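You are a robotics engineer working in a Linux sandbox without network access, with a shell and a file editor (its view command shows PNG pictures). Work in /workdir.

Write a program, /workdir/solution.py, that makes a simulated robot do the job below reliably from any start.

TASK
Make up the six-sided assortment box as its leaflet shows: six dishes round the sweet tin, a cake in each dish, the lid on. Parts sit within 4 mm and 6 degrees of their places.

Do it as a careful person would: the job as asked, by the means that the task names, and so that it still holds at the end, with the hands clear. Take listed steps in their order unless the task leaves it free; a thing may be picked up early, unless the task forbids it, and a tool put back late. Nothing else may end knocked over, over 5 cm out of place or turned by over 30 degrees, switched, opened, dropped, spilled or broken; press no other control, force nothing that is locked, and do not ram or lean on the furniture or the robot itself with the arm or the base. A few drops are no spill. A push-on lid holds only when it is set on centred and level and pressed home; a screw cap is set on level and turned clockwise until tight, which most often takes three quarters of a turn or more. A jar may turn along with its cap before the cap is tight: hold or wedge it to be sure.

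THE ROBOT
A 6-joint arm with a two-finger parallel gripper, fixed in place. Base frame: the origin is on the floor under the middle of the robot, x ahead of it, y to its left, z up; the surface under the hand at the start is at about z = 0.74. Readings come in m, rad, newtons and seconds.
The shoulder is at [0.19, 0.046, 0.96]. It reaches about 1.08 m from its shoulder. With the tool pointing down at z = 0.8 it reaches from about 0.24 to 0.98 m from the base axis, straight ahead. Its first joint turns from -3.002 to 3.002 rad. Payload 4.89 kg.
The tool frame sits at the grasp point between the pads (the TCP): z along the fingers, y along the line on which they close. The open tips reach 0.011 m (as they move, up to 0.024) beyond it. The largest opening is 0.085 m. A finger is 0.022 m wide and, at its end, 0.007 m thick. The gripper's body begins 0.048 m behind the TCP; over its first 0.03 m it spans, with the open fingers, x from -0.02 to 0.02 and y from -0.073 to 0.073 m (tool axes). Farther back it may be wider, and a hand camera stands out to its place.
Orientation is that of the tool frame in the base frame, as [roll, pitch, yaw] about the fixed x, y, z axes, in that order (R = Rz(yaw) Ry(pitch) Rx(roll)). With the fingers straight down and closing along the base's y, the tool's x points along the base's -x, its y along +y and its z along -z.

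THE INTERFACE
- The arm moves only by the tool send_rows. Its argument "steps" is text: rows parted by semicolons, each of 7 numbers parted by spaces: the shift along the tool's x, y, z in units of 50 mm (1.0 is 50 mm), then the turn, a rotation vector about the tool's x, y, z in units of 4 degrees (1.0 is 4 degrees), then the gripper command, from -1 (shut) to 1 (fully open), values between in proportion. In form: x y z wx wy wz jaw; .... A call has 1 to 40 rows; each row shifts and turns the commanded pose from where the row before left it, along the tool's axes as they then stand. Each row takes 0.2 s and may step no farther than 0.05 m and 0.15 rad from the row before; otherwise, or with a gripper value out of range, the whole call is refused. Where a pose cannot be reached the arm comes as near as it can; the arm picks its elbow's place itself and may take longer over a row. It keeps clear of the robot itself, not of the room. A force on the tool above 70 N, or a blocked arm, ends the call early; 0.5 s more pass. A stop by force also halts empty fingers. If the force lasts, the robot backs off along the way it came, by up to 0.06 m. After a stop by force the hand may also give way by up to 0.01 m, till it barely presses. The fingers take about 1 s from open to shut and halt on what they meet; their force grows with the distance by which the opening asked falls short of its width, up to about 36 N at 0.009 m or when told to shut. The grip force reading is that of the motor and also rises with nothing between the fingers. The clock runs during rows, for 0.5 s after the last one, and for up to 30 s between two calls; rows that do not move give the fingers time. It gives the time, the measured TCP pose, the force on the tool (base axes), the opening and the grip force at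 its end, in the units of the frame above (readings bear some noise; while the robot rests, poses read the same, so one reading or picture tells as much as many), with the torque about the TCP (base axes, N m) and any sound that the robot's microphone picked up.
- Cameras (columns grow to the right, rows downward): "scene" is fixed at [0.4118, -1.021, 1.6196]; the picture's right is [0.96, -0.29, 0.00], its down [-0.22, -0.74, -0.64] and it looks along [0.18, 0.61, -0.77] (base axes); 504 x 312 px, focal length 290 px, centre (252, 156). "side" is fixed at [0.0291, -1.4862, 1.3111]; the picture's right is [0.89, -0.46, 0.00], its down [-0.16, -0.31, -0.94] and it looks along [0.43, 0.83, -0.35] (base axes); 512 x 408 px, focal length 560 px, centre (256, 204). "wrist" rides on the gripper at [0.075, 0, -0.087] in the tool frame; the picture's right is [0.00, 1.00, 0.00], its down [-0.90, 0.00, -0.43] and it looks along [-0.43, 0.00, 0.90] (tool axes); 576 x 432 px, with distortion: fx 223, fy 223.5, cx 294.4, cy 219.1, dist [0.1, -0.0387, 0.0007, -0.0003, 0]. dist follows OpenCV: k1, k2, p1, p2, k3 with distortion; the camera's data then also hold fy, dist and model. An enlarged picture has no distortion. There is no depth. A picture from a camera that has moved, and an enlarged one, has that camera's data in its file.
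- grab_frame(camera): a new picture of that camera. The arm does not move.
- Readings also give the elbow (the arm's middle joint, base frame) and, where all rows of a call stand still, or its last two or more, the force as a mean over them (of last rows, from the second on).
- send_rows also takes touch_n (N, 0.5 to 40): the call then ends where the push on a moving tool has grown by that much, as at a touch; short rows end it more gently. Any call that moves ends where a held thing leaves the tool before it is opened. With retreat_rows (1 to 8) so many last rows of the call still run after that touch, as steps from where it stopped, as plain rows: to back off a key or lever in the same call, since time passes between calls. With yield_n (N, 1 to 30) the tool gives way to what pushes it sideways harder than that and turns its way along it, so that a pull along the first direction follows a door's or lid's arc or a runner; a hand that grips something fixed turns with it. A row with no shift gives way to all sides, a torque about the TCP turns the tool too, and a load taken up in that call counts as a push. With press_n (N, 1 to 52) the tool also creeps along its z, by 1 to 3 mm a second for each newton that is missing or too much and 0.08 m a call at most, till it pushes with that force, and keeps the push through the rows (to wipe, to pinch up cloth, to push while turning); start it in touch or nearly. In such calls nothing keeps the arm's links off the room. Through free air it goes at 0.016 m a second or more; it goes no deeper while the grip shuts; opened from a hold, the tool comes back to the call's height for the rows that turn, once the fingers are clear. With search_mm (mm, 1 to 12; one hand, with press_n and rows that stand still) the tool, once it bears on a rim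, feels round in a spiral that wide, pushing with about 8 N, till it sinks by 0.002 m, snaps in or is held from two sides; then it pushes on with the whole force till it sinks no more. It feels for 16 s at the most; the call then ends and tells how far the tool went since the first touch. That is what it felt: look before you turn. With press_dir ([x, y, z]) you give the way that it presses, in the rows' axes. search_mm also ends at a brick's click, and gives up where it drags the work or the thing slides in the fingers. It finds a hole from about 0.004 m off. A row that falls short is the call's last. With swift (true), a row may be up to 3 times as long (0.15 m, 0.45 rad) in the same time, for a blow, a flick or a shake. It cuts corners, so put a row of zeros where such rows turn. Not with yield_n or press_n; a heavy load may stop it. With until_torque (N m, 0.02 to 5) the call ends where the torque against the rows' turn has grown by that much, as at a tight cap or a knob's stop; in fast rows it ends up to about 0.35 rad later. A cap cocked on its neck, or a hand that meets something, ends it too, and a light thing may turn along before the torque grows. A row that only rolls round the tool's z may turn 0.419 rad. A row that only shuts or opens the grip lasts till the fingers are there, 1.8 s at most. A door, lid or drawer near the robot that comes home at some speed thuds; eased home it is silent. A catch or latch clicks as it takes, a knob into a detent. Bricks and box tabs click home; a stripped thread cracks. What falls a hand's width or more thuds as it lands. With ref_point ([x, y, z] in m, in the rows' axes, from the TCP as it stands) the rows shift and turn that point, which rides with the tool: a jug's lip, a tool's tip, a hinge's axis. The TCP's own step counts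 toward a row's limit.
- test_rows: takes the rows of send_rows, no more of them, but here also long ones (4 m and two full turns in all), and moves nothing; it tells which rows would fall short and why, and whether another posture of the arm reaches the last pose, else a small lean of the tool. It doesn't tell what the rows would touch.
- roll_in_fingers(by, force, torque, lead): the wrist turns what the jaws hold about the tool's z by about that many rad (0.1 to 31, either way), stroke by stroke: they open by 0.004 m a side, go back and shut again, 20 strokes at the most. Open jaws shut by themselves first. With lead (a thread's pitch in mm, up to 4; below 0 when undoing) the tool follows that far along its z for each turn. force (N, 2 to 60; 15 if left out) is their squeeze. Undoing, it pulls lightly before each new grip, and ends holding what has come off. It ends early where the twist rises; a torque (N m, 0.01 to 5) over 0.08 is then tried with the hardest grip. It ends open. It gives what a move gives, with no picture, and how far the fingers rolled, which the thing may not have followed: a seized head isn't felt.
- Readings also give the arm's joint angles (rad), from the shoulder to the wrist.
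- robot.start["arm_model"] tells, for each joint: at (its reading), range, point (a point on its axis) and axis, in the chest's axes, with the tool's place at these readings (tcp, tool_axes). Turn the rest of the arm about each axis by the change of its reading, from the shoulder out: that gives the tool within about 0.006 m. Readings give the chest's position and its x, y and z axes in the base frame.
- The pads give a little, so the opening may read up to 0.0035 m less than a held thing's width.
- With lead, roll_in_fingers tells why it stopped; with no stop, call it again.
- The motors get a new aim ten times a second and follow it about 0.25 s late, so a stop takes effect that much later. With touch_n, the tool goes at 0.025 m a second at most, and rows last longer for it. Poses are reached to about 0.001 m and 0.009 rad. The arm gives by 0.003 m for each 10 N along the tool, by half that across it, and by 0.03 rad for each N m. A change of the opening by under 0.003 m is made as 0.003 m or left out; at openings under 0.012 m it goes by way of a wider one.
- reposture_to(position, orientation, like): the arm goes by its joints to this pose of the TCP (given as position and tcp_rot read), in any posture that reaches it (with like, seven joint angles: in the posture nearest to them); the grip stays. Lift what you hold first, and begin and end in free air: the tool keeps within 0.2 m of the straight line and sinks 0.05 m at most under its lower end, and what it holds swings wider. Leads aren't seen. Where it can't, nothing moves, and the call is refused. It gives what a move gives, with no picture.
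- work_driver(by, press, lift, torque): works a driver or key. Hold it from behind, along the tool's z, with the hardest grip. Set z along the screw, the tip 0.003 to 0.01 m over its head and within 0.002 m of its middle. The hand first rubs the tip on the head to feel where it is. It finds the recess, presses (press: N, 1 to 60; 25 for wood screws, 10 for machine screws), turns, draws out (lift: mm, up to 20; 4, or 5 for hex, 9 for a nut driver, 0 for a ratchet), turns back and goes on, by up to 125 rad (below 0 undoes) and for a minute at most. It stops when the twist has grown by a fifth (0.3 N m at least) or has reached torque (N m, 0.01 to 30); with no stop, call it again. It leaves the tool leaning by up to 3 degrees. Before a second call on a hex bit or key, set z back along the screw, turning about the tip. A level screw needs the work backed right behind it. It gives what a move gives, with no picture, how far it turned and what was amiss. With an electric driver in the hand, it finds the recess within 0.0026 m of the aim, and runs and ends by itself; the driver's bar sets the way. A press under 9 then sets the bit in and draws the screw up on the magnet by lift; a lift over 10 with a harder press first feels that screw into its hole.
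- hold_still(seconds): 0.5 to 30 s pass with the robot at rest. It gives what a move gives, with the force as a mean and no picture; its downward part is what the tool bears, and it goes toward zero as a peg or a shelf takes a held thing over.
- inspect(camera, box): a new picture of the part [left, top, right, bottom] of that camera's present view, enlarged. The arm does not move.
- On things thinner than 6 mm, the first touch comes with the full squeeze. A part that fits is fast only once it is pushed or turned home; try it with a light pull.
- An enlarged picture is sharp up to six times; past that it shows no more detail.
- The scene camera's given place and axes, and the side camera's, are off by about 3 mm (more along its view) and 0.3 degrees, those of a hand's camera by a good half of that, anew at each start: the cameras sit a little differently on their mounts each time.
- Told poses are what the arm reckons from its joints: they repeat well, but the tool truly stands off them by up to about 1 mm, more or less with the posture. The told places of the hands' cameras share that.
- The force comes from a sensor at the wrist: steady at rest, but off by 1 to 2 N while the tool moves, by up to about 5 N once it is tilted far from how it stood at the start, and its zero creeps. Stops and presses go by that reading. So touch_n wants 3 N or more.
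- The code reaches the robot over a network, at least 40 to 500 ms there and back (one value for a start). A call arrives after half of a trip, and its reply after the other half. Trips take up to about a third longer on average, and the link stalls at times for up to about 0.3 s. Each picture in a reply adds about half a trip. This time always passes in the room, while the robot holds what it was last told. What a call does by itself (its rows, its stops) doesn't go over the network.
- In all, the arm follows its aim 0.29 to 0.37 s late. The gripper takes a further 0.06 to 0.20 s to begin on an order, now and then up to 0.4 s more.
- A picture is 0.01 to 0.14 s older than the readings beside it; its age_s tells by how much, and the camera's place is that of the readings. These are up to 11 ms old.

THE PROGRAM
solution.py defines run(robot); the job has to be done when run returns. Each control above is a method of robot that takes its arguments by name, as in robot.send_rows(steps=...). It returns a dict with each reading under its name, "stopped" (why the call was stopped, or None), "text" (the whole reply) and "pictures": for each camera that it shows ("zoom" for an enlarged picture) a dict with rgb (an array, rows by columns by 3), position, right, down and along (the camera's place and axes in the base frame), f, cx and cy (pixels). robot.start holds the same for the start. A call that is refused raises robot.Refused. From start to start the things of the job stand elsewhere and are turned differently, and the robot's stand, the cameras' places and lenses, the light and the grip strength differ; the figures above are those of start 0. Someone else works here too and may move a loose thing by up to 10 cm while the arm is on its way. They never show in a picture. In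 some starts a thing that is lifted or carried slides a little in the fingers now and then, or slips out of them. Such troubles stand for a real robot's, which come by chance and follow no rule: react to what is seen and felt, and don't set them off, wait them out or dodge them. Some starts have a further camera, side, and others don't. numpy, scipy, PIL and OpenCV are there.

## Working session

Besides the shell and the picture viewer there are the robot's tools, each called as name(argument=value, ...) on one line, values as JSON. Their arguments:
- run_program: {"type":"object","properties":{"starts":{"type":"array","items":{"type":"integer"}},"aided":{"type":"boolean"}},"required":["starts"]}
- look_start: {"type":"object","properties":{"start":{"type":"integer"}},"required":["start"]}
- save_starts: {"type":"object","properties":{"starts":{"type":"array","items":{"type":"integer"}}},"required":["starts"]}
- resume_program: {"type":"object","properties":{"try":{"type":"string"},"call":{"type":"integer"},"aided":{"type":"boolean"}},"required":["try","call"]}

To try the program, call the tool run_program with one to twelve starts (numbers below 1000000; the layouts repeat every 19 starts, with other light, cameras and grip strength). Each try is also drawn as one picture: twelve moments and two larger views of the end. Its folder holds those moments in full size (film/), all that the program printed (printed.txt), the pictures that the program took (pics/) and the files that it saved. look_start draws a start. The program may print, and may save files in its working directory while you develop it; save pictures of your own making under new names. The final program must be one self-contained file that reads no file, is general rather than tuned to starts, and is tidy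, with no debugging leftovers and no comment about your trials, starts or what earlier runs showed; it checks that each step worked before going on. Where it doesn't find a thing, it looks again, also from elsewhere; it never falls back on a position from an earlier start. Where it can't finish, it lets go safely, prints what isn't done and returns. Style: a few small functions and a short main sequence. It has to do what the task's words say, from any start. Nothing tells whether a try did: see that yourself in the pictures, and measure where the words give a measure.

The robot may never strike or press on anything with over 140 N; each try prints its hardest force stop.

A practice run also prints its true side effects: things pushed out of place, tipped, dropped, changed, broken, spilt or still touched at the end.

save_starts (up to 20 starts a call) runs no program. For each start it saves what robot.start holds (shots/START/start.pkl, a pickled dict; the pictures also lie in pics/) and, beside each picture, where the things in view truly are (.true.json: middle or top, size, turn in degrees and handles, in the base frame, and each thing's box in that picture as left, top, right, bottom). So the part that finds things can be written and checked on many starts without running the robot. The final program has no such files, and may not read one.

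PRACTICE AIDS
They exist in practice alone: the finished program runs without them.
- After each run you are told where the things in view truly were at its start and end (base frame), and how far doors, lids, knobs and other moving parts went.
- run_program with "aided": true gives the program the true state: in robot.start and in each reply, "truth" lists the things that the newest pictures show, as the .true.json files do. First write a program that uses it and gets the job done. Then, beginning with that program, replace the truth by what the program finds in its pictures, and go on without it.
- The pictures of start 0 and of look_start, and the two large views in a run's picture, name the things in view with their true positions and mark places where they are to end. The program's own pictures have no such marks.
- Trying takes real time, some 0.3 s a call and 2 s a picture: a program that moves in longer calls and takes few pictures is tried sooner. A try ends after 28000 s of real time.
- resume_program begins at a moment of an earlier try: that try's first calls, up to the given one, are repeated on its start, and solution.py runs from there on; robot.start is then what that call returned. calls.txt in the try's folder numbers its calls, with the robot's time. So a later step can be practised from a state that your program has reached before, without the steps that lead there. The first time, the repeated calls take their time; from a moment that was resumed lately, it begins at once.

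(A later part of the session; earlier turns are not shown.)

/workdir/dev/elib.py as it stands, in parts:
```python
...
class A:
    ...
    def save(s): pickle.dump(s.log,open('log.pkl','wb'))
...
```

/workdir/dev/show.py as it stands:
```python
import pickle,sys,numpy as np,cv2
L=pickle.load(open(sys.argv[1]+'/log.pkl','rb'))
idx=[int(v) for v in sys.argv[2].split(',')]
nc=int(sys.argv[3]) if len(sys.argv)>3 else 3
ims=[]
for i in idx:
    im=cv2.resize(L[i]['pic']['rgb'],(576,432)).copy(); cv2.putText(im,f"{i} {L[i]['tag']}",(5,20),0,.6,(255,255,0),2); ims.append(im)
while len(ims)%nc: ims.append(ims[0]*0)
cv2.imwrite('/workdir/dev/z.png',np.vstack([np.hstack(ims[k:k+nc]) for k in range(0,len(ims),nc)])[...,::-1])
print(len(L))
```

View /workdir/dev/z.png

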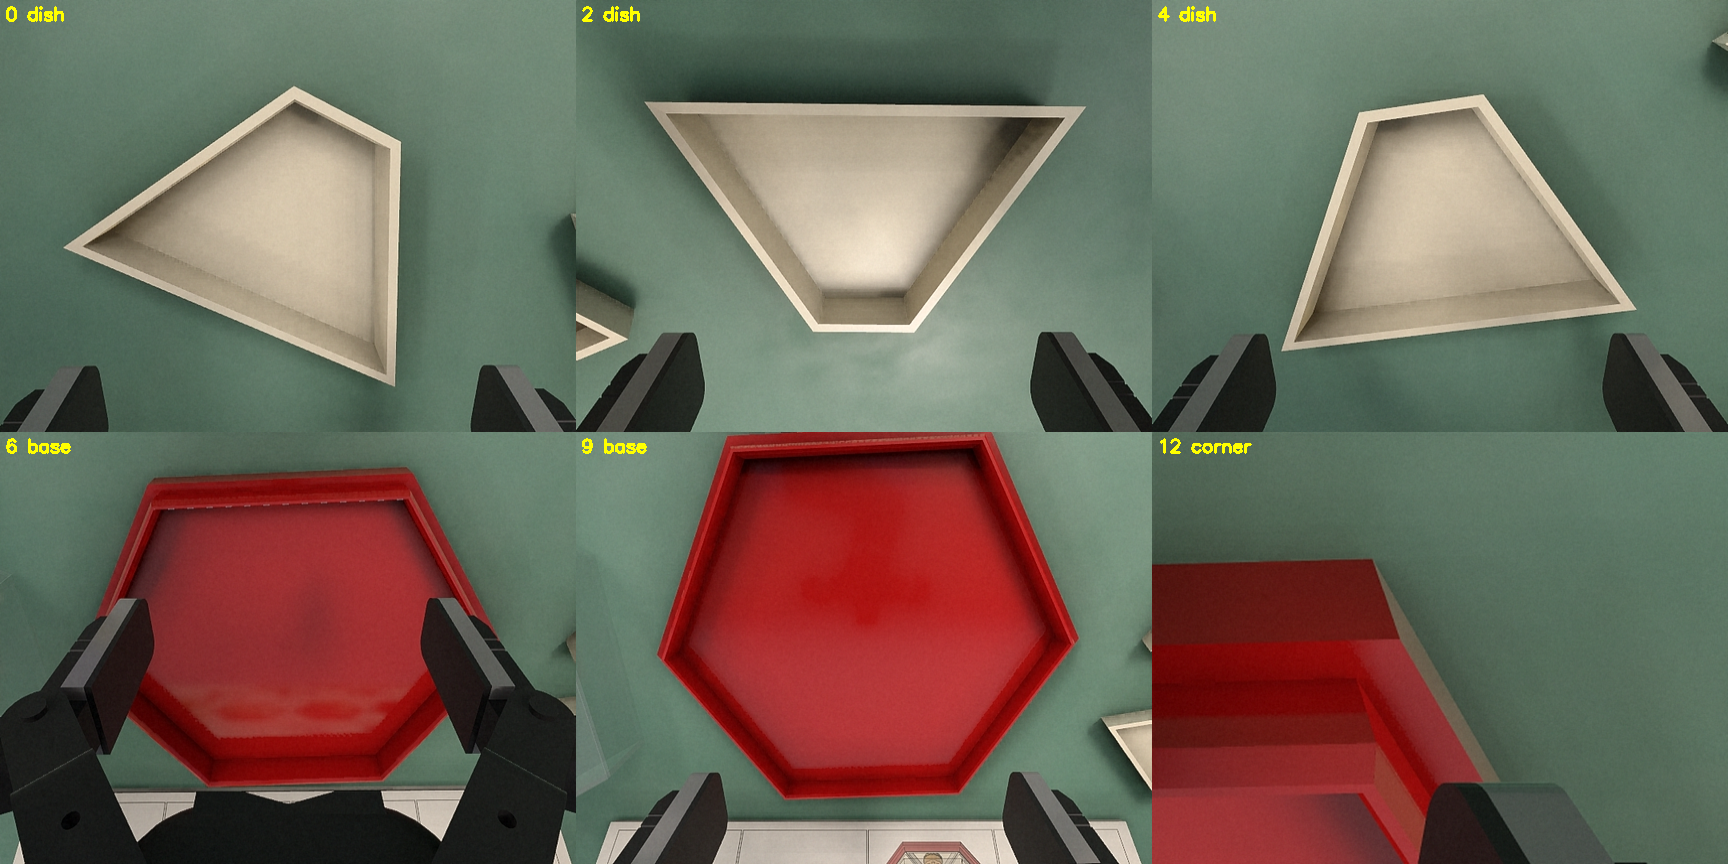

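```bash
cd /workdir; python3 dev/show.py runs/005_start4 14,15,16,17,20,23
```

```text
33
```

View /workdir/dev/z.png

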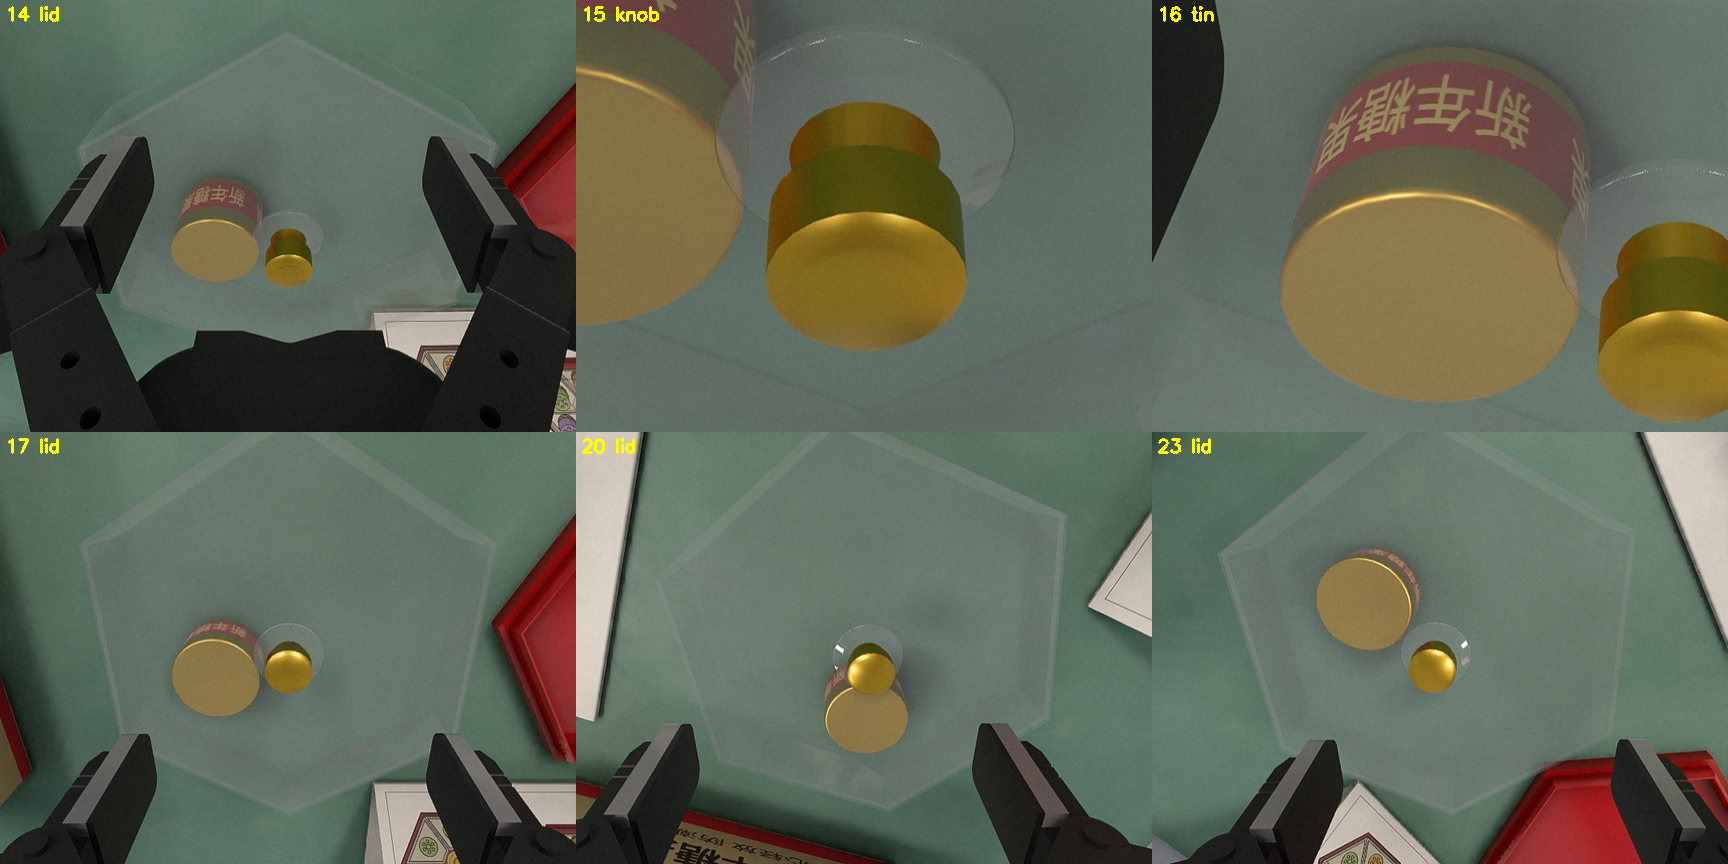

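```bash
cd /workdir; cat > dev/dims.py <<'E'
import pickle,numpy as np,cv2
from scipy.spatial.transform import Rotation as Rot
from scipy.ndimage import map_coordinates,gaussian_filter,gaussian_filter1d
from scipy.optimize import least_squares
L=pickle.load(open('runs/005_start4/log.pkl','rb'))
def cam(pic,he):
    C=np.array([pic['right'],pic['down'],pic['along']]).T
    u,_,vt=np.linalg.svd(C); C=u@vt
    return pic['position']+C@he[:3], C@Rot.from_rotvec(he[3:]).as_matrix()
def proj(pic,he,X):
    c,C=cam(pic,he); v=(X-c)@C
    return np.stack([pic['cx']+pic['f']*v[:,0]/v[:,2],pic['cy']+pic['f']*v[:,1]/v[:,2]],1)-OFF
OFF=0.5
def poly_pts(V,n):
    t=np.linspace(.12,.88,n)[None,:,None]; W=np.roll(V,-1,0)
    P=(V[:,None]*(1-t)+W[:,None]*t).reshape(-1,3); T=np.repeat(W-V,n,0); return P,T/np.linalg.norm(T,axis=1)[:,None]
def place(P,x,y,yaw): return P@Rot.from_euler('z',yaw).as_matrix().T+[x,y,0.74]
def trap(h,wl,ws,z,t=0):
    # long side at +x ; half depth h
    s=(wl-ws)/(2*h); k=t*np.hypot(1,s)
    return np.array([[h-t,-(wl-s*t-k),z],[h-t,wl-s*t-k,z],[-h+t,ws+s*t-k,z],[-h+t,-(ws+s*t-k),z]])
def search(pic,he,P,T,chan,sign,w):
    uv=proj(pic,he,P); d=proj(pic,he,P+T*1e-3)-uv; d/=np.linalg.norm(d,axis=1)[:,None]
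    o=proj(pic,he,P+np.cross(T,[0,0,1])*1e-3)-uv
    n=np.stack([d[:,1],-d[:,0]],1); n*=np.sign((n*o).sum(1))[:,None]
    im=pic['rgb'].astype(float)@chan
    s=np.arange(-w-2,w+2.01,.25)
    q=uv[:,None,None]+n[:,None,None]*s[None,:,None,None]+d[:,None,None]*np.arange(-3,4)[None,None,:,None]
    pr=map_coordinates(im,[q[...,1],q[...,0]],order=1,cval=np.nan).mean(2)
    g=-gaussian_filter1d(pr,3,axis=1,order=1)*4*np.reshape(sign,(-1,1))
    g[:,:8]=0;g[:,-8:]=0
    ok=np.isfinite(g).all(1); g=np.nan_to_num(g); i=g.argmax(1)
    dark=map_coordinates(pic['rgb'].max(2).astype(float),[q[...,1],q[...,0]],order=1).min((1,2))<45
    return uv+n*s[i][:,None],n,ok&(g.max(1)>8)&~dark
def dish(v):
    Po,To=poly_pts(trap(v[3],v[4],v[5],v[6]),12); Pi,Ti=poly_pts(trap(v[3],v[4],v[5],v[6],v[7]),12)
    return place(np.vstack([Po,Pi]),*v[:3]),np.vstack([To,Ti])@Rot.from_euler('z',v[2]).as_matrix().T,np.r_[np.ones(48),-np.ones(48)]
if __name__=='__main__':
  for OFF in (0.5,0.0):
    x=np.r_[np.zeros(6),0.61,0.175,np.radians(-116-90),0.038,0.0615,0.0176,0.019,0.003]
    best=None
    for w in (14,8,4,3,3):
        P,T,sg=dish(x[6:]); obs=[search(L[i]['pic'],x[:6],P,T,np.array([1,1,1.]),sg,w) for i in range(6)]
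        def res(x):
            P=dish(x[6:])[0]
            return np.concatenate([((proj(L[i]['pic'],x[:6],P)-o[0])*o[1]).sum(1)[o[2]] for i,o in enumerate(obs)]+[[(x[12]-0.019)*1e5],x[:3]/0.002,x[3:6]/0.003])
        r=least_squares(res,x,loss='soft_l1',f_scale=0.5,x_scale=1e-3); x=r.x
    print(np.round(x[:6]*1000,2),np.round(x[6:9],4),np.round(x[9:]*1000,2),np.median(abs(r.fun)),len(r.fun))
    np.save('dev/he4_%g.npy'%OFF,x[:6])
E
python3 dev/dims.py
```

```text
[-0.02 -1.6  -3.12 -3.53  4.74  1.21] [ 0.6096  0.1747 -3.5996] [38.06 63.27 20.43 19.    3.13] 0.17805708321508645 212
[ 0.2  -1.17 -3.52 -2.17  4.29  1.32] [ 0.6087  0.1727 -3.5996] [38.14 53.55 24.53 19.    3.14] 0.22528028972811381 231
```

```bash
cd /workdir; sed -i 's/np.radians(-116-90)/np.radians(-116+90)/' dev/dims.py; python3 dev/dims.py
```

```text
[ 0.96 -1.07 -3.94 -0.26 -0.47  0.6 ] [ 0.6097  0.1747 -0.4593] [38.23 61.59 17.46 19.    3.14] 0.2517309074351194 561
[ 1.08 -0.98 -4.01 -0.65 -0.25  0.7 ] [ 0.6097  0.1747 -0.4594] [38.24 61.6  17.47 19.    3.14] 0.24984115808837307 563
```

```bash
cd /workdir; cat > dev/dims2.py <<'E'
import sys; sys.path.insert(0,'dev')
from dims import *
import dims
he=np.load('dev/he4_0.5.npy')
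def hexv(a,z): return np.array([[a/np.cos(np.pi/6)*np.cos(k*np.pi/3+np.pi/6),a/np.cos(np.pi/6)*np.sin(k*np.pi/3+np.pi/6),z] for k in range(6)])
# profile of the near side from the two corner zooms
for i in (12,13):
    pic=L[i]['pic']; c,C=cam(pic,he)
    col=100 if i==12 else 476
    # pick the column on the straight near side
    for col in (100,476):
        pr=pic['rgb'][:,col-6:col+7].astype(float).mean(1)
        g=np.linalg.norm(gaussian_filter1d(pr,1.2,axis=0,order=1),axis=1)
        pk=[k for k in range(2,len(g)-2) if g[k]>g[k-1] and g[k]>=g[k+1] and g[k]>1.6]
        out=[]
        for k in pk:
            kk=k+0.5*(g[k-1]-g[k+1])/(g[k-1]-2*g[k]+g[k+1])
            d=C@[(col+.5-pic['cx'])/pic['f'],(kk+.5-pic['cy'])/pic['f'],1]
            n=np.array([np.cos(np.radians(2.0)),np.sin(np.radians(2.0)),0])
            a0=-(c+d*(0.74-c[2])/d[2]-[0.819,-0.053,0])@n; sl=-(d@n)/d[2]
            out.append((round(kk,1),round(g[k],1),round(a0*1000,2),round(sl,3)))
        print(i,col,out)
E
python3 dev/dims2.py; python3 - <<'E'
import pickle,cv2,numpy as np
L=pickle.load(open('/workdir/runs/005_start4/log.pkl','rb'))
ims=[cv2.resize(L[i]['pic']['rgb'],(576,432)) for i in (13,10,7)]
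cv2.imwrite('/workdir/dev/z.png',np.hstack(ims)[...,::-1])
E
```

```text
12 100 [(np.float64(64.4), np.float64(1.6), np.float64(127.94), np.float64(0.925)), (np.float64(130.6), np.float64(23.8), np.float64(118.11), np.float64(0.993)), (np.float64(211.8), np.float64(9.1), np.float64(105.12), np.float64(1.084)), (np.float64(249.7), np.float64(4.4), np.float64(98.64), np.float64(1.129)), (np.float64(285.7), np.float64(4.2), np.float64(92.26), np.float64(1.173)), (np.float64(316.0), np.float64(8.5), np.float64(86.67), np.float64(1.212)), (np.float64(356.8), np.float64(8.4), np.float64(78.83), np.float64(1.267))]
12 476 [(np.float64(420.0), np.float64(1.8), np.float64(64.52), np.float64(1.366))]
13 100 [(np.float64(432.3), np.float64(2.7), np.float64(69.94), np.float64(1.327))]
13 476 [(np.float64(154.1), np.float64(1.9), np.float64(118.76), np.float64(0.988)), (np.float64(162.5), np.float64(17.7), np.float64(117.44), np.float64(0.997)), (np.float64(242.7), np.float64(7.2), np.float64(104.4), np.float64(1.087)), (np.float64(281.1), np.float64(3.5), np.float64(97.75), np.float64(1.134)), (np.float64(284.7), np.float64(1.9), np.float64(97.09), np.float64(1.138)), (np.float64(316.7), np.float64(3.3), np.float64(91.3), np.float64(1.178)), (np.float64(345.6), np.float64(11.7), np.float64(85.88), np.float64(1.216)), (np.float64(386.4), np.float64(4.4), np.float64(77.94), np.float64(1.271)), (np.float64(394.7), np.float64(4.8), np.float64(76.26), np.float64(1.283))]
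```

View /workdir/dev/z.png

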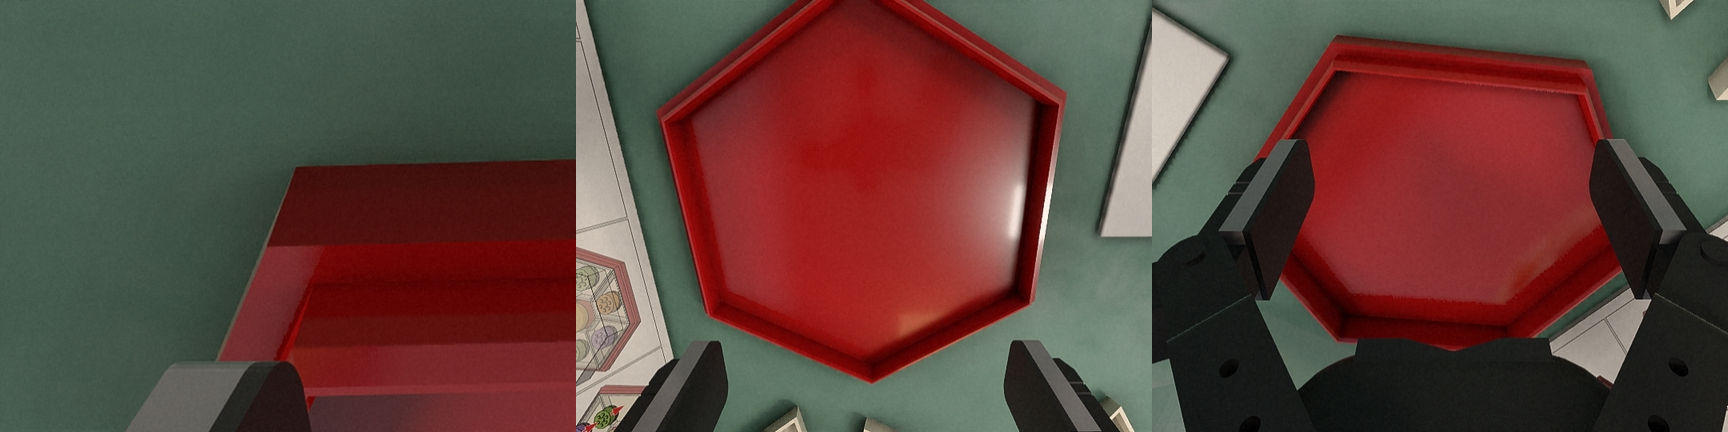

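```bash
cd /workdir; cat > dev/dims3.py <<'E'
import sys; sys.path.insert(0,'dev')
from dims import *
import dims
he=np.load('dev/he4_0.5.npy')
def hexv(a,z): return np.array([[a/np.cos(np.pi/6)*np.cos(k*np.pi/3),a/np.cos(np.pi/6)*np.sin(k*np.pi/3),z] for k in range(6)])
def circ(r,z,n=40):
    t=np.arange(n)*2*np.pi/n; return np.c_[r*np.cos(t),r*np.sin(t),np.full(n,z)]
ims=[]
def draw(i,polys,x,y,yaw,gain=1,sc=1):
    pic=L[i]['pic']; im=pic['rgb'].astype(float)
    if gain!=1:
        m=np.median(im.reshape(-1,3),0); im=np.clip((im-m)*gain+128,0,255)
    im=im.astype(np.uint8).copy()
    for V in polys:
        P=V if len(V)>8 else poly_pts(V,5)[0]
        for u in proj(pic,he,place(P,x,y,yaw)): cv2.circle(im,(int(u[0]*16),int(u[1]*16)),20,(0,0,255),-1,cv2.LINE_AA,4)
    ims.append(cv2.resize(im,(576,432)))
lid=[hexv(.1157,0),hexv(.1157,.05)]
draw(14,lid,.83,-.335,np.radians(-60),4); draw(23,lid,.83,-.335,np.radians(-60),4)
knob=[circ(.013,.076),circ(.013,.062),circ(.010,.052),circ(.022,.052)]
draw(15,knob,.83,-.335,0); draw(18,knob,.83,-.335,0)
tin=[circ(.029,.044),circ(.029,0)]
draw(16,tin,.85,-.383,0); draw(25,tin,.85,-.383,0)
cv2.imwrite('dev/z.png',np.vstack([np.hstack(ims[:3]),np.hstack(ims[3:])])[...,::-1])
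# leaflet
L4=pickle.load(open('runs/004_start4/log.pkl','rb')); im=L4[1]['pic']['rgb']; print(im.shape)
f=im.astype(float); red=(f[...,0]>1.6*f[...,1])|(f.sum(2)<200)
red[:170]=0; red[:,425:]=0; red[:,:155]=0
n,lab,st,_=cv2.connectedComponentsWithStats(red.astype(np.uint8)); k=1+st[1:,4].argmax()
pts=np.argwhere(lab==k)[:,::-1].astype(np.float32); h=cv2.approxPolyDP(cv2.convexHull(pts),4,True)[:,0]; print(h)
c=h.mean(0); h=h[np.argsort(np.arctan2(*(h-c).T[::-1])+0.3-2*np.pi*(np.arctan2(*(h-c).T[::-1])>2.8))]
M=np.array([[118.5/np.cos(np.pi/6)*np.cos(a),118.5/np.cos(np.pi/6)*np.sin(a)] for a in -np.pi+np.arange(6)*np.pi/3])
H,_=cv2.findHomography(h,M*3+430)
w=cv2.warpPerspective(im,H,(860,860),flags=cv2.INTER_CUBIC)
for a in np.pi/6+np.arange(6)*np.pi/3: cv2.circle(w,(int(430+3*75*np.cos(a)),int(430+3*75*np.sin(a))),66,(0,0,255),1)
cv2.circle(w,(430,430),87,(0,0,255),1)
cv2.imwrite('dev/z2.png',w[...,::-1])
E
python3 dev/dims3.py
```

```text
(435, 576, 3)
[[407. 297.]
 [350. 399.]
 [231. 399.]
 [167. 295.]
 [221. 191.]
 [344. 190.]]
```

View /workdir/dev/z.png

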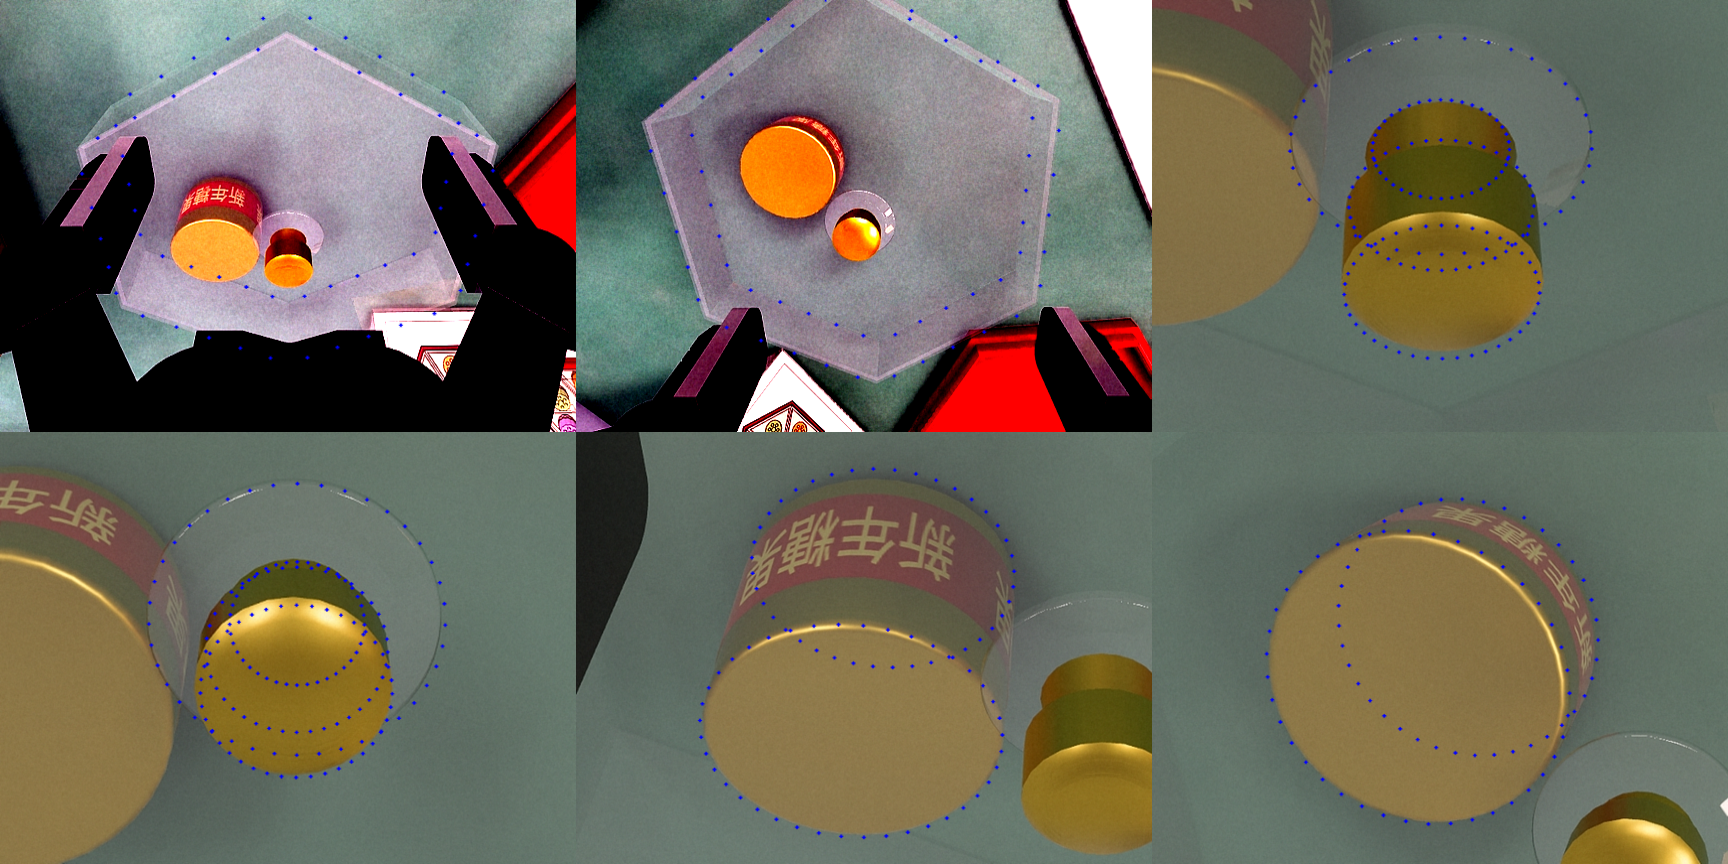

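View /workdir/dev/z2.png

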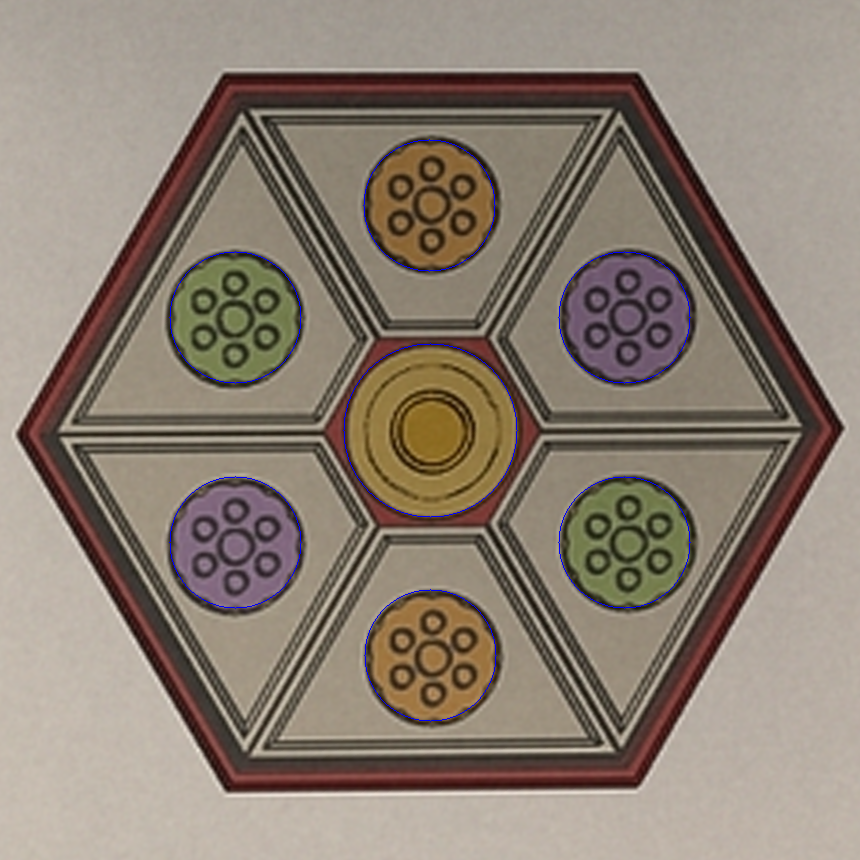

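```bash
cd /workdir
cat > dev/collect_lib.py <<'E'
import math, pickle
from collections import namedtuple
import numpy as np, cv2
from scipy.spatial.transform import Rotation
TABLE=0.74
Pose=namedtuple('Pose','p heading lean')
CAMERA=np.array([0.075,-0.0012,-0.0875])
def turn(v): return Rotation.from_rotvec(v).as_matrix()
def wrap(a,period=2*math.pi): return (a+period/2)%period-period/2
def axes(pose): return turn([0,0,pose.heading])@turn([0,-pose.lean,0])@np.diag([-1.,1,-1])
def arm_state(pose):
    R=axes(pose); w=pose.p-0.242*R[:,2]-[0.06,0,0.96]
    r=math.hypot(w[0],w[1]); q1=math.atan2(w[1],w[0])-math.asin(min(1,0.134/r))
    n=np.array([-math.sin(q1),math.cos(q1),0]); a=np.cross(R[:,2],n); a/=np.linalg.norm(a)
    e=w-0.1*a-0.134*n
    q6=math.atan2(R[:,1]@np.cross(R[:,2],np.cross(a,R[:,2])),R[:,1]@np.cross(a,R[:,2]))
    q6+=2*math.pi*round((q1-pose.heading-q6)/(2*math.pi))
    return np.linalg.norm(e),q1,q6
def reachable(pose):
    d,q1,q6=arm_state(pose); return 0.25<d<0.805 and abs(q6)<2.95
class Arm:
    def __init__(s,robot):
        s.robot=robot; s.now=robot.start; s.gap=0.085; s.log=[]
        s.aim_p,s.aim_R=s.p,s.R
        s.pose=Pose(s.p,math.atan2(-s.R[1,0],-s.R[0,0]),0.0)
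    p=property(lambda s:np.array(s.now['position'],float))
    R=property(lambda s:Rotation.from_euler('xyz',s.now['tcp_rot']).as_matrix())
    def go(s,goal,step=0.045,hold=1,**kw):
        a=s.pose; n=max(1,math.ceil(np.linalg.norm(goal.p-a.p)/step),math.ceil(math.hypot(goal.heading-a.heading,goal.lean-a.lean)/0.135))
        rows=[]
        for t in list(np.arange(1,n+1)/n)+[1]*hold:
            q=Pose(*(u+(v-u)*t for u,v in zip(a,goal))); R=axes(q)
            rows.append([*(s.aim_R.T@(q.p-s.aim_p)/0.05),*(Rotation.from_matrix(s.aim_R.T@R).as_rotvec(degrees=True)/4),s.gap/0.0425-1])
            s.aim_p,s.aim_R=q.p,R
        for k in range(0,len(rows),40):
            s.now=s.robot.send_rows(steps='; '.join(' '.join('%.5f'%v for v in r) for r in rows[k:k+40]),**kw)
            if s.now['stopped']: print('STOP',s.now['stopped']); s.aim_p,s.aim_R=s.p,s.R; goal=goal._replace(p=s.p); break
        s.pose=goal
        print('go',np.round(goal.p,3),round(goal.heading,2),round(goal.lean,2),'err',np.round((s.p-goal.p)*1e3,1),np.round(Rotation.from_matrix(s.R@axes(goal).T).as_rotvec()*1e3,0),'q',np.round(arm_state(goal),3),s.now['joint angles'][0],s.now['joint angles'][6],s.now['t'])
    def snap(s,tag,X=None,rad=None,cam='wrist',box=None,**info):
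        if X is not None:
            R=s.R; v=R.T@(np.array(X)-s.p)-CAMERA
            g=np.array([[a,b,0] for a in(-rad,rad) for b in(-rad,rad)])*0.9+v
            z=g@[-0.43,0,0.903]; x=g[:,1]/z; y=g@[-0.903,0,-0.43]/z; r2=np.minimum(x*x+y*y,2); k=1+0.1*r2-0.0387*r2*r2
            u,w=294.4+223*x*k,219.1+223*y*k
            box=[max(0,u.min()),max(0,w.min()),min(576,u.max()),min(432,w.max())]
        box=box or [0,0,576,432]
        r=s.robot.inspect(camera=cam,box=[int(v) for v in box])
        s.log.append(dict(tag=tag,pic=r['pictures']['zoom'],p=s.p,R=s.R,gap=s.now['finger_gap'],**info))
def overhead(X,h,near):
    best=None
    for lean in (0,-.15,.15,-.3,.3,-.45,.45,-.6,.6):
        for hd in near+np.arange(-24,25)*np.pi/12:
            R=axes(Pose(None,hd,lean)); pose=Pose(np.array([X[0],X[1],TABLE+h])-R@CAMERA,hd,lean)
            c=abs(lean)*6+abs(hd-near)+(3 if lean>0 else 0)
            if lean<=0.16 and reachable(pose) and (best is None or c<best[0]): best=(c,pose)
    return best and best[1]
E
cat dev/collect_lib.py > solution.py; cat >> solution.py <<'E'
def run(robot):
    a=Arm(robot); T=list(robot.start['truth'])
    def things(n): return [t for t in T if n in t['name']]
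    try:
        b=np.array(things('base')[0]['centre']); az=math.atan2(b[1],b[0]-0.06)
        a.go(Pose(np.array([a.p[0],a.p[1],1.10]),a.pose.heading,0))
        for d in (-0.75,-0.42,-0.1,0.22,0.52):
            h=az+d+math.pi/2
            a.go(Pose(np.array([0.06+0.68*math.cos(az+d),0.68*math.sin(az+d),1.12]),h,-0.2)); a.snap('survey')
        for hd,z in ((1.9,0.97),(0,0.97),(-1.9,0.97),(-1.9,0.86),(0,0.86)):
            a.go(Pose(np.array([b[0],b[1],z]),az+hd,0)); a.snap('base',b,0.17)
        def close(tag,t,h,rad):
            X=np.array(t['centre']); pose=overhead(X,h,math.atan2(X[1],X[0]-0.06)+1.2*(1 if X[1]<b[1] else -1))
            if pose is None: print('none',tag); return
            if np.hypot(*(pose.p[:2]-[.06,0]))>0.8 or np.hypot(*(a.p[:2]-[.06,0]))>0.8:
                a.go(a.pose._replace(p=np.r_[a.pose.p[:2]*0.8,0.98]),hold=0); a.go(pose._replace(p=np.r_[pose.p[:2]*0.8,0.98]),hold=0)
            a.go(pose); a.snap(tag,X,rad,truth=t)
        close('lid',things('lid')[0],0.30,0.18); a.snap('knob',np.array(things('lid')[0]['centre'])+[0,0,.03],0.05,truth=things('lid')[0])
        close('tin',things('tin')[0],0.24,0.07)
        C=sorted(things('cake'),key=lambda t:-t['tilt']); C=[t for t in C if 'board' not in t['name']]
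        for n in ('lotus','mung','taro'): close('cake',[t for t in C if n in t['name']][0],0.2,0.06)
        D=sorted(things('dish'),key=lambda t:np.hypot(*t['centre'][:2]))
        close('dish',D[2],0.23,0.12); close('dish',D[-1],0.23,0.12)
    finally: pickle.dump(a.log,open('log.pkl','wb'))
E
```

```text
(no output)
```

run_program(starts=[0], aided=true)

```text
start 0: the program ran to its end; ended at 80 s after 48 calls; force stops 0; side effects: none; picture: runs/006_start0/film.png
truly, at the start (base frame, m): assortment box base middle [0.811, -0.381, 0.752], turned -94.0 degrees; wedge dish middle [0.597, -0.171, 0.749], turned 66.0 degrees; wedge dish middle [0.528, 0.0, 0.749], turned 147.0 degrees; wedge dish middle [0.733, -0.123, 0.749], turned 84.0 degrees; wedge dish middle [0.719, 0.049, 0.749], turned -70.0 degrees; wedge dish middle [0.89, -0.146, 0.749], turned -79.0 degrees; wedge dish middle [0.87, 0.008, 0.749], turned 106.0 degrees; lotus cake middle [0.583, -0.328, 0.755], turned 160.0 degrees; mung bean cake middle [0.531, -0.761, 0.755], turned -84.0 degrees; taro cake middle [0.497, -0.364, 0.755], turned -162.0 degrees; lotus cake middle [0.61, -0.439, 0.761], turned 158.0 degrees; mung bean cake middle [0.478, -0.48, 0.755], turned -153.0 degrees; taro cake middle [0.522, -0.678, 0.755], turned -97.0 degrees; round sweet tin middle [0.83, -0.674, 0.762], turned -88.0 degrees; assortment box lid middle [0.83, -0.635, 0.778], turned -60.0 degrees
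truly, at the end (base frame, m): assortment box base middle [0.811, -0.381, 0.752], turned -94.0 degrees; wedge dish middle [0.597, -0.171, 0.749], turned 66.0 degrees; wedge dish middle [0.528, 0.0, 0.749], turned 147.0 degrees; wedge dish middle [0.733, -0.123, 0.749], turned 84.0 degrees; wedge dish middle [0.719, 0.049, 0.749], turned -70.0 degrees; wedge dish middle [0.89, -0.146, 0.749], turned -79.0 degrees; wedge dish middle [0.87, 0.008, 0.749], turned 106.0 degrees; lotus cake middle [0.583, -0.328, 0.755], turned 160.0 degrees; mung bean cake middle [0.531, -0.761, 0.755], turned -84.0 degrees; taro cake middle [0.497, -0.364, 0.755], turned -162.0 degrees; lotus cake middle [0.61, -0.439, 0.761], turned 158.0 degrees; mung bean cake middle [0.478, -0.48, 0.755], turned -153.0 degrees; taro cake middle [0.522, -0.678, 0.755], turned -97.0 degrees; round sweet tin middle [0.83, -0.674, 0.762], turned -88.0 degrees; assortment box lid middle [0.83, -0.635, 0.778], turned -60.0 degrees; assortment box leaflet middle [1.064, -0.35, 0.873], turned -90.0 degrees
] q [ 0.774 -0.629 -0.16 ] -0.628 -0.162 18.5
go [ 0.811 -0.381  0.97 ] -2.37 0 err [-0.2  0.1 -0.2] [-0. -0.  1.] q [ 0.774 -0.629  1.74 ] -0.63 1.738 22.4
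go [ 0.811 -0.381  0.86 ] -2.37 0 err [-0.3  0.1  0.1] [-0. -0.  3.] q [ 0.745 -0.629  1.74 ] -0.63 1.738 24.0
go [ 0.811 -0.381  0.86 ] -0.47 0 err [-0.3  0.2  0.2] [ 1. -1.  2.] q [ 0.745 -0.629 -0.16 ] -0.63 -0.162 28.0
go [ 0.649 -0.305  0.98 ] -0.47 0 err [-0.1  0.8  0.3] [-1. -6. -0.] q [ 0.609 -0.681 -0.212] -0.681 -0.213 29.8
go [ 0.645 -0.477  0.98 ] 2.08 -0.3 err [-0.3  0.3 -0.4] [-5. -2.  0.] q [ 0.621 -0.841 -2.932] -0.84 -2.932 34.5
go [ 0.807 -0.596  0.934] 2.08 -0.3 err [ 0.2 -0.1 -0.1] [-1.  3. -4.] q [ 0.803 -0.794 -2.887] -0.794 -2.883 36.4
go [ 0.645 -0.477  0.98 ] 2.08 -0.3 err [ 0.1 -0.1  0.2] [-3. -2. -2.] q [ 0.621 -0.841 -2.932] -0.84 -2.929 38.3
go [ 0.652 -0.519  0.98 ] 2.05 -0.45 err [-0.  -0.5  0.4] [2. 3. 0.] q [ 0.618 -0.859 -2.933] -0.86 -2.934 39.4
go [ 0.815 -0.648  0.869] 2.05 -0.45 err [-0.1  0.  -0.7] [ 3.  5. -1.] q [ 0.802 -0.816 -2.894] -0.815 -2.894 41.5
go [ 0.652 -0.519  0.98 ] 2.05 -0.45 err [-0.5  0.  -0.4] [-1.  1.  0.] q [ 0.618 -0.859 -2.933] -0.86 -2.936 43.5
go [ 0.456 -0.322  0.98 ] -1.76 0 err [0.2 0.2 0.3] [ 3. -2.  1.] q [ 0.472 -0.948  0.812] -0.949 0.812 50.0
go [ 0.57  -0.402  0.852] -1.76 0 err [ 0.3  0.4 -0.3] [ 5. -1.  3.] q [ 0.552 -0.875  0.885] -0.876 0.883 51.9
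go [ 0.456 -0.322  0.98 ] -1.76 0 err [0.2 0.4 0.5] [ 1. -4.  3.] q [ 0.472 -0.948  0.812] -0.949 0.808 53.7
go [ 0.47  -0.569  0.98 ] 0.71 0 err [0.3 0.5 0.5] [ 5. -1. -0.] q [ 0.644 -1.139 -1.846] -1.14 -1.847 58.2
go [ 0.587 -0.711  0.852] 0.71 0 err [0.6 0.2 0.2] [1. 1. 2.] q [ 0.787 -1.085 -1.792] -1.084 -1.792 60.1
go [ 0.47  -0.569  0.98 ] 0.71 0 err [-0.4  1.   0.1] [-3. -2.  2.] q [ 0.644 -1.139 -1.846] -1.14 -1.848 61.9
go [ 0.379 -0.348  0.98 ] -1.89 0 err [0.4 0.1 0.2] [-6. -2.  2.] q [ 0.44  -1.116  0.778] -1.115 0.777 66.6
go [ 0.474 -0.435  0.852] -1.89 0 err [-0.2  0.6 -0.1] [-2.  1.  5.] q [ 0.504 -1.035  0.859] -1.033 0.857 68.6
go [ 0.752 -0.018  0.882] -1.13 0 err [ 0.  -0.   0.4] [-0. -2.  0.] q [ 0.602 -0.221  0.905] -0.222 0.904 72.9
go [ 0.602 -0.015  0.98 ] -1.13 0 err [-0.8 -0.6  0.7] [-1. -5.  0.] q [ 0.499 -0.277  0.849] -0.278 0.846 74.7
go [ 0.725 -0.175  0.98 ] -1.37 0 err [0.  1.1 0.4] [ 2. -1.  4.] q [ 0.631 -0.454  0.92 ] -0.454 0.916 77.3
go [ 0.906 -0.219  0.882] -1.37 0 err [-0.1  0.1  0.8] [ 4. -1.  4.] q [ 0.781 -0.408  0.966] -0.408 0.962 80.1
```

```bash
cd /workdir; d=$(ls -d runs/* | tail -1); cut -c1-150 $d/printed.txt | head -24; python3 dev/show.py $d 0,1,2,3,4,10
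```

```text
go [ 0.323 -0.345  1.1  ] 0.0 0 err [0.  0.1 0.1] [-2. -0.  0.] q [ 0.494 -1.234 -1.236] -1.234 -1.236 1.3
go [ 0.294 -0.638  1.12 ] 0.35 -0.2 err [ 0.2 -0.3  0.1] [-1. -1. -0.] q [ 0.692 -1.347 -1.701] -1.347 -1.702 3.6
go [ 0.488 -0.528  1.12 ] 0.68 -0.2 err [ 0.5  0.2 -0.2] [ 4.  4. -2.] q [ 0.692 -1.017 -1.701] -1.016 -1.698 5.6
go [ 0.633 -0.367  1.12 ] 1.0 -0.2 err [ 0.4  0.4 -0.1] [2. 1. 2.] q [ 0.692 -0.697 -1.701] -0.696 -1.702 7.6
go [ 0.719 -0.168  1.12 ] 1.32 -0.2 err [ 0.2  0.5 -0.8] [1. 1. 3.] q [ 0.692 -0.377 -1.701] -0.377 -1.703 9.5
go [0.739 0.034 1.12 ] 1.62 -0.2 err [0.3 0.5 0.2] [ 1. -1. -4.] q [ 0.692 -0.077 -1.701] -0.077 -1.698 11.5
go [ 0.811 -0.381  0.97 ] 1.43 0 err [-0.3 -0.2  0.1] [-0. -2.  0.] q [ 0.774 -0.629 -2.06 ] -0.63 -2.061 14.5
go [ 0.811 -0.381  0.97 ] -0.47 0 err [-0.1  0.   0.3] [-3.  2.  4.] q [ 0.774 -0.629 -0.16 ] -0.628 -0.162 18.5
go [ 0.811 -0.381  0.97 ] -2.37 0 err [-0.2  0.1 -0.2] [-0. -0.  1.] q [ 0.774 -0.629  1.74 ] -0.63 1.738 22.4
go [ 0.811 -0.381  0.86 ] -2.37 0 err [-0.3  0.1  0.1] [-0. -0.  3.] q [ 0.745 -0.629  1.74 ] -0.63 1.738 24.0
go [ 0.811 -0.381  0.86 ] -0.47 0 err [-0.3  0.2  0.2] [ 1. -1.  2.] q [ 0.745 -0.629 -0.16 ] -0.63 -0.162 28.0
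go [ 0.649 -0.305  0.98 ] -0.47 0 err [-0.1  0.8  0.3] [-1. -6. -0.] q [ 0.609 -0.681 -0.212] -0.681 -0.213 29.8
go [ 0.645 -0.477  0.98 ] 2.08 -0.3 err [-0.3  0.3 -0.4] [-5. -2.  0.] q [ 0.621 -0.841 -2.932] -0.84 -2.932 34.5
go [ 0.807 -0.596  0.934] 2.08 -0.3 err [ 0.2 -0.1 -0.1] [-1.  3. -4.] q [ 0.803 -0.794 -2.887] -0.794 -2.883 36.4
go [ 0.645 -0.477  0.98 ] 2.08 -0.3 err [ 0.1 -0.1  0.2] [-3. -2. -2.] q [ 0.621 -0.841 -2.932] -0.84 -2.929 38.3
go [ 0.652 -0.519  0.98 ] 2.05 -0.45 err [-0.  -0.5  0.4] [2. 3. 0.] q [ 0.618 -0.859 -2.933] -0.86 -2.934 39.4
go [ 0.815 -0.648  0.869] 2.05 -0.45 err [-0.1  0.  -0.7] [ 3.  5. -1.] q [ 0.802 -0.816 -2.894] -0.815 -2.894 41.5
go [ 0.652 -0.519  0.98 ] 2.05 -0.45 err [-0.5  0.  -0.4] [-1.  1.  0.] q [ 0.618 -0.859 -2.933] -0.86 -2.936 43.5
go [ 0.456 -0.322  0.98 ] -1.76 0 err [0.2 0.2 0.3] [ 3. -2.  1.] q [ 0.472 -0.948  0.812] -0.949 0.812 50.0
go [ 0.57  -0.402  0.852] -1.76 0 err [ 0.3  0.4 -0.3] [ 5. -1.  3.] q [ 0.552 -0.875  0.885] -0.876 0.883 51.9
go [ 0.456 -0.322  0.98 ] -1.76 0 err [0.2 0.4 0.5] [ 1. -4.  3.] q [ 0.472 -0.948  0.812] -0.949 0.808 53.7
go [ 0.47  -0.569  0.98 ] 0.71 0 err [0.3 0.5 0.5] [ 5. -1. -0.] q [ 0.644 -1.139 -1.846] -1.14 -1.847 58.2
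go [ 0.587 -0.711  0.852] 0.71 0 err [0.6 0.2 0.2] [1. 1. 2.] q [ 0.787 -1.085 -1.792] -1.084 -1.792 60.1
go [ 0.47  -0.569  0.98 ] 0.71 0 err [-0.4  1.   0.1] [-3. -2.  2.] q [ 0.644 -1.139 -1.846] -1.14 -1.848 61.9
18
```

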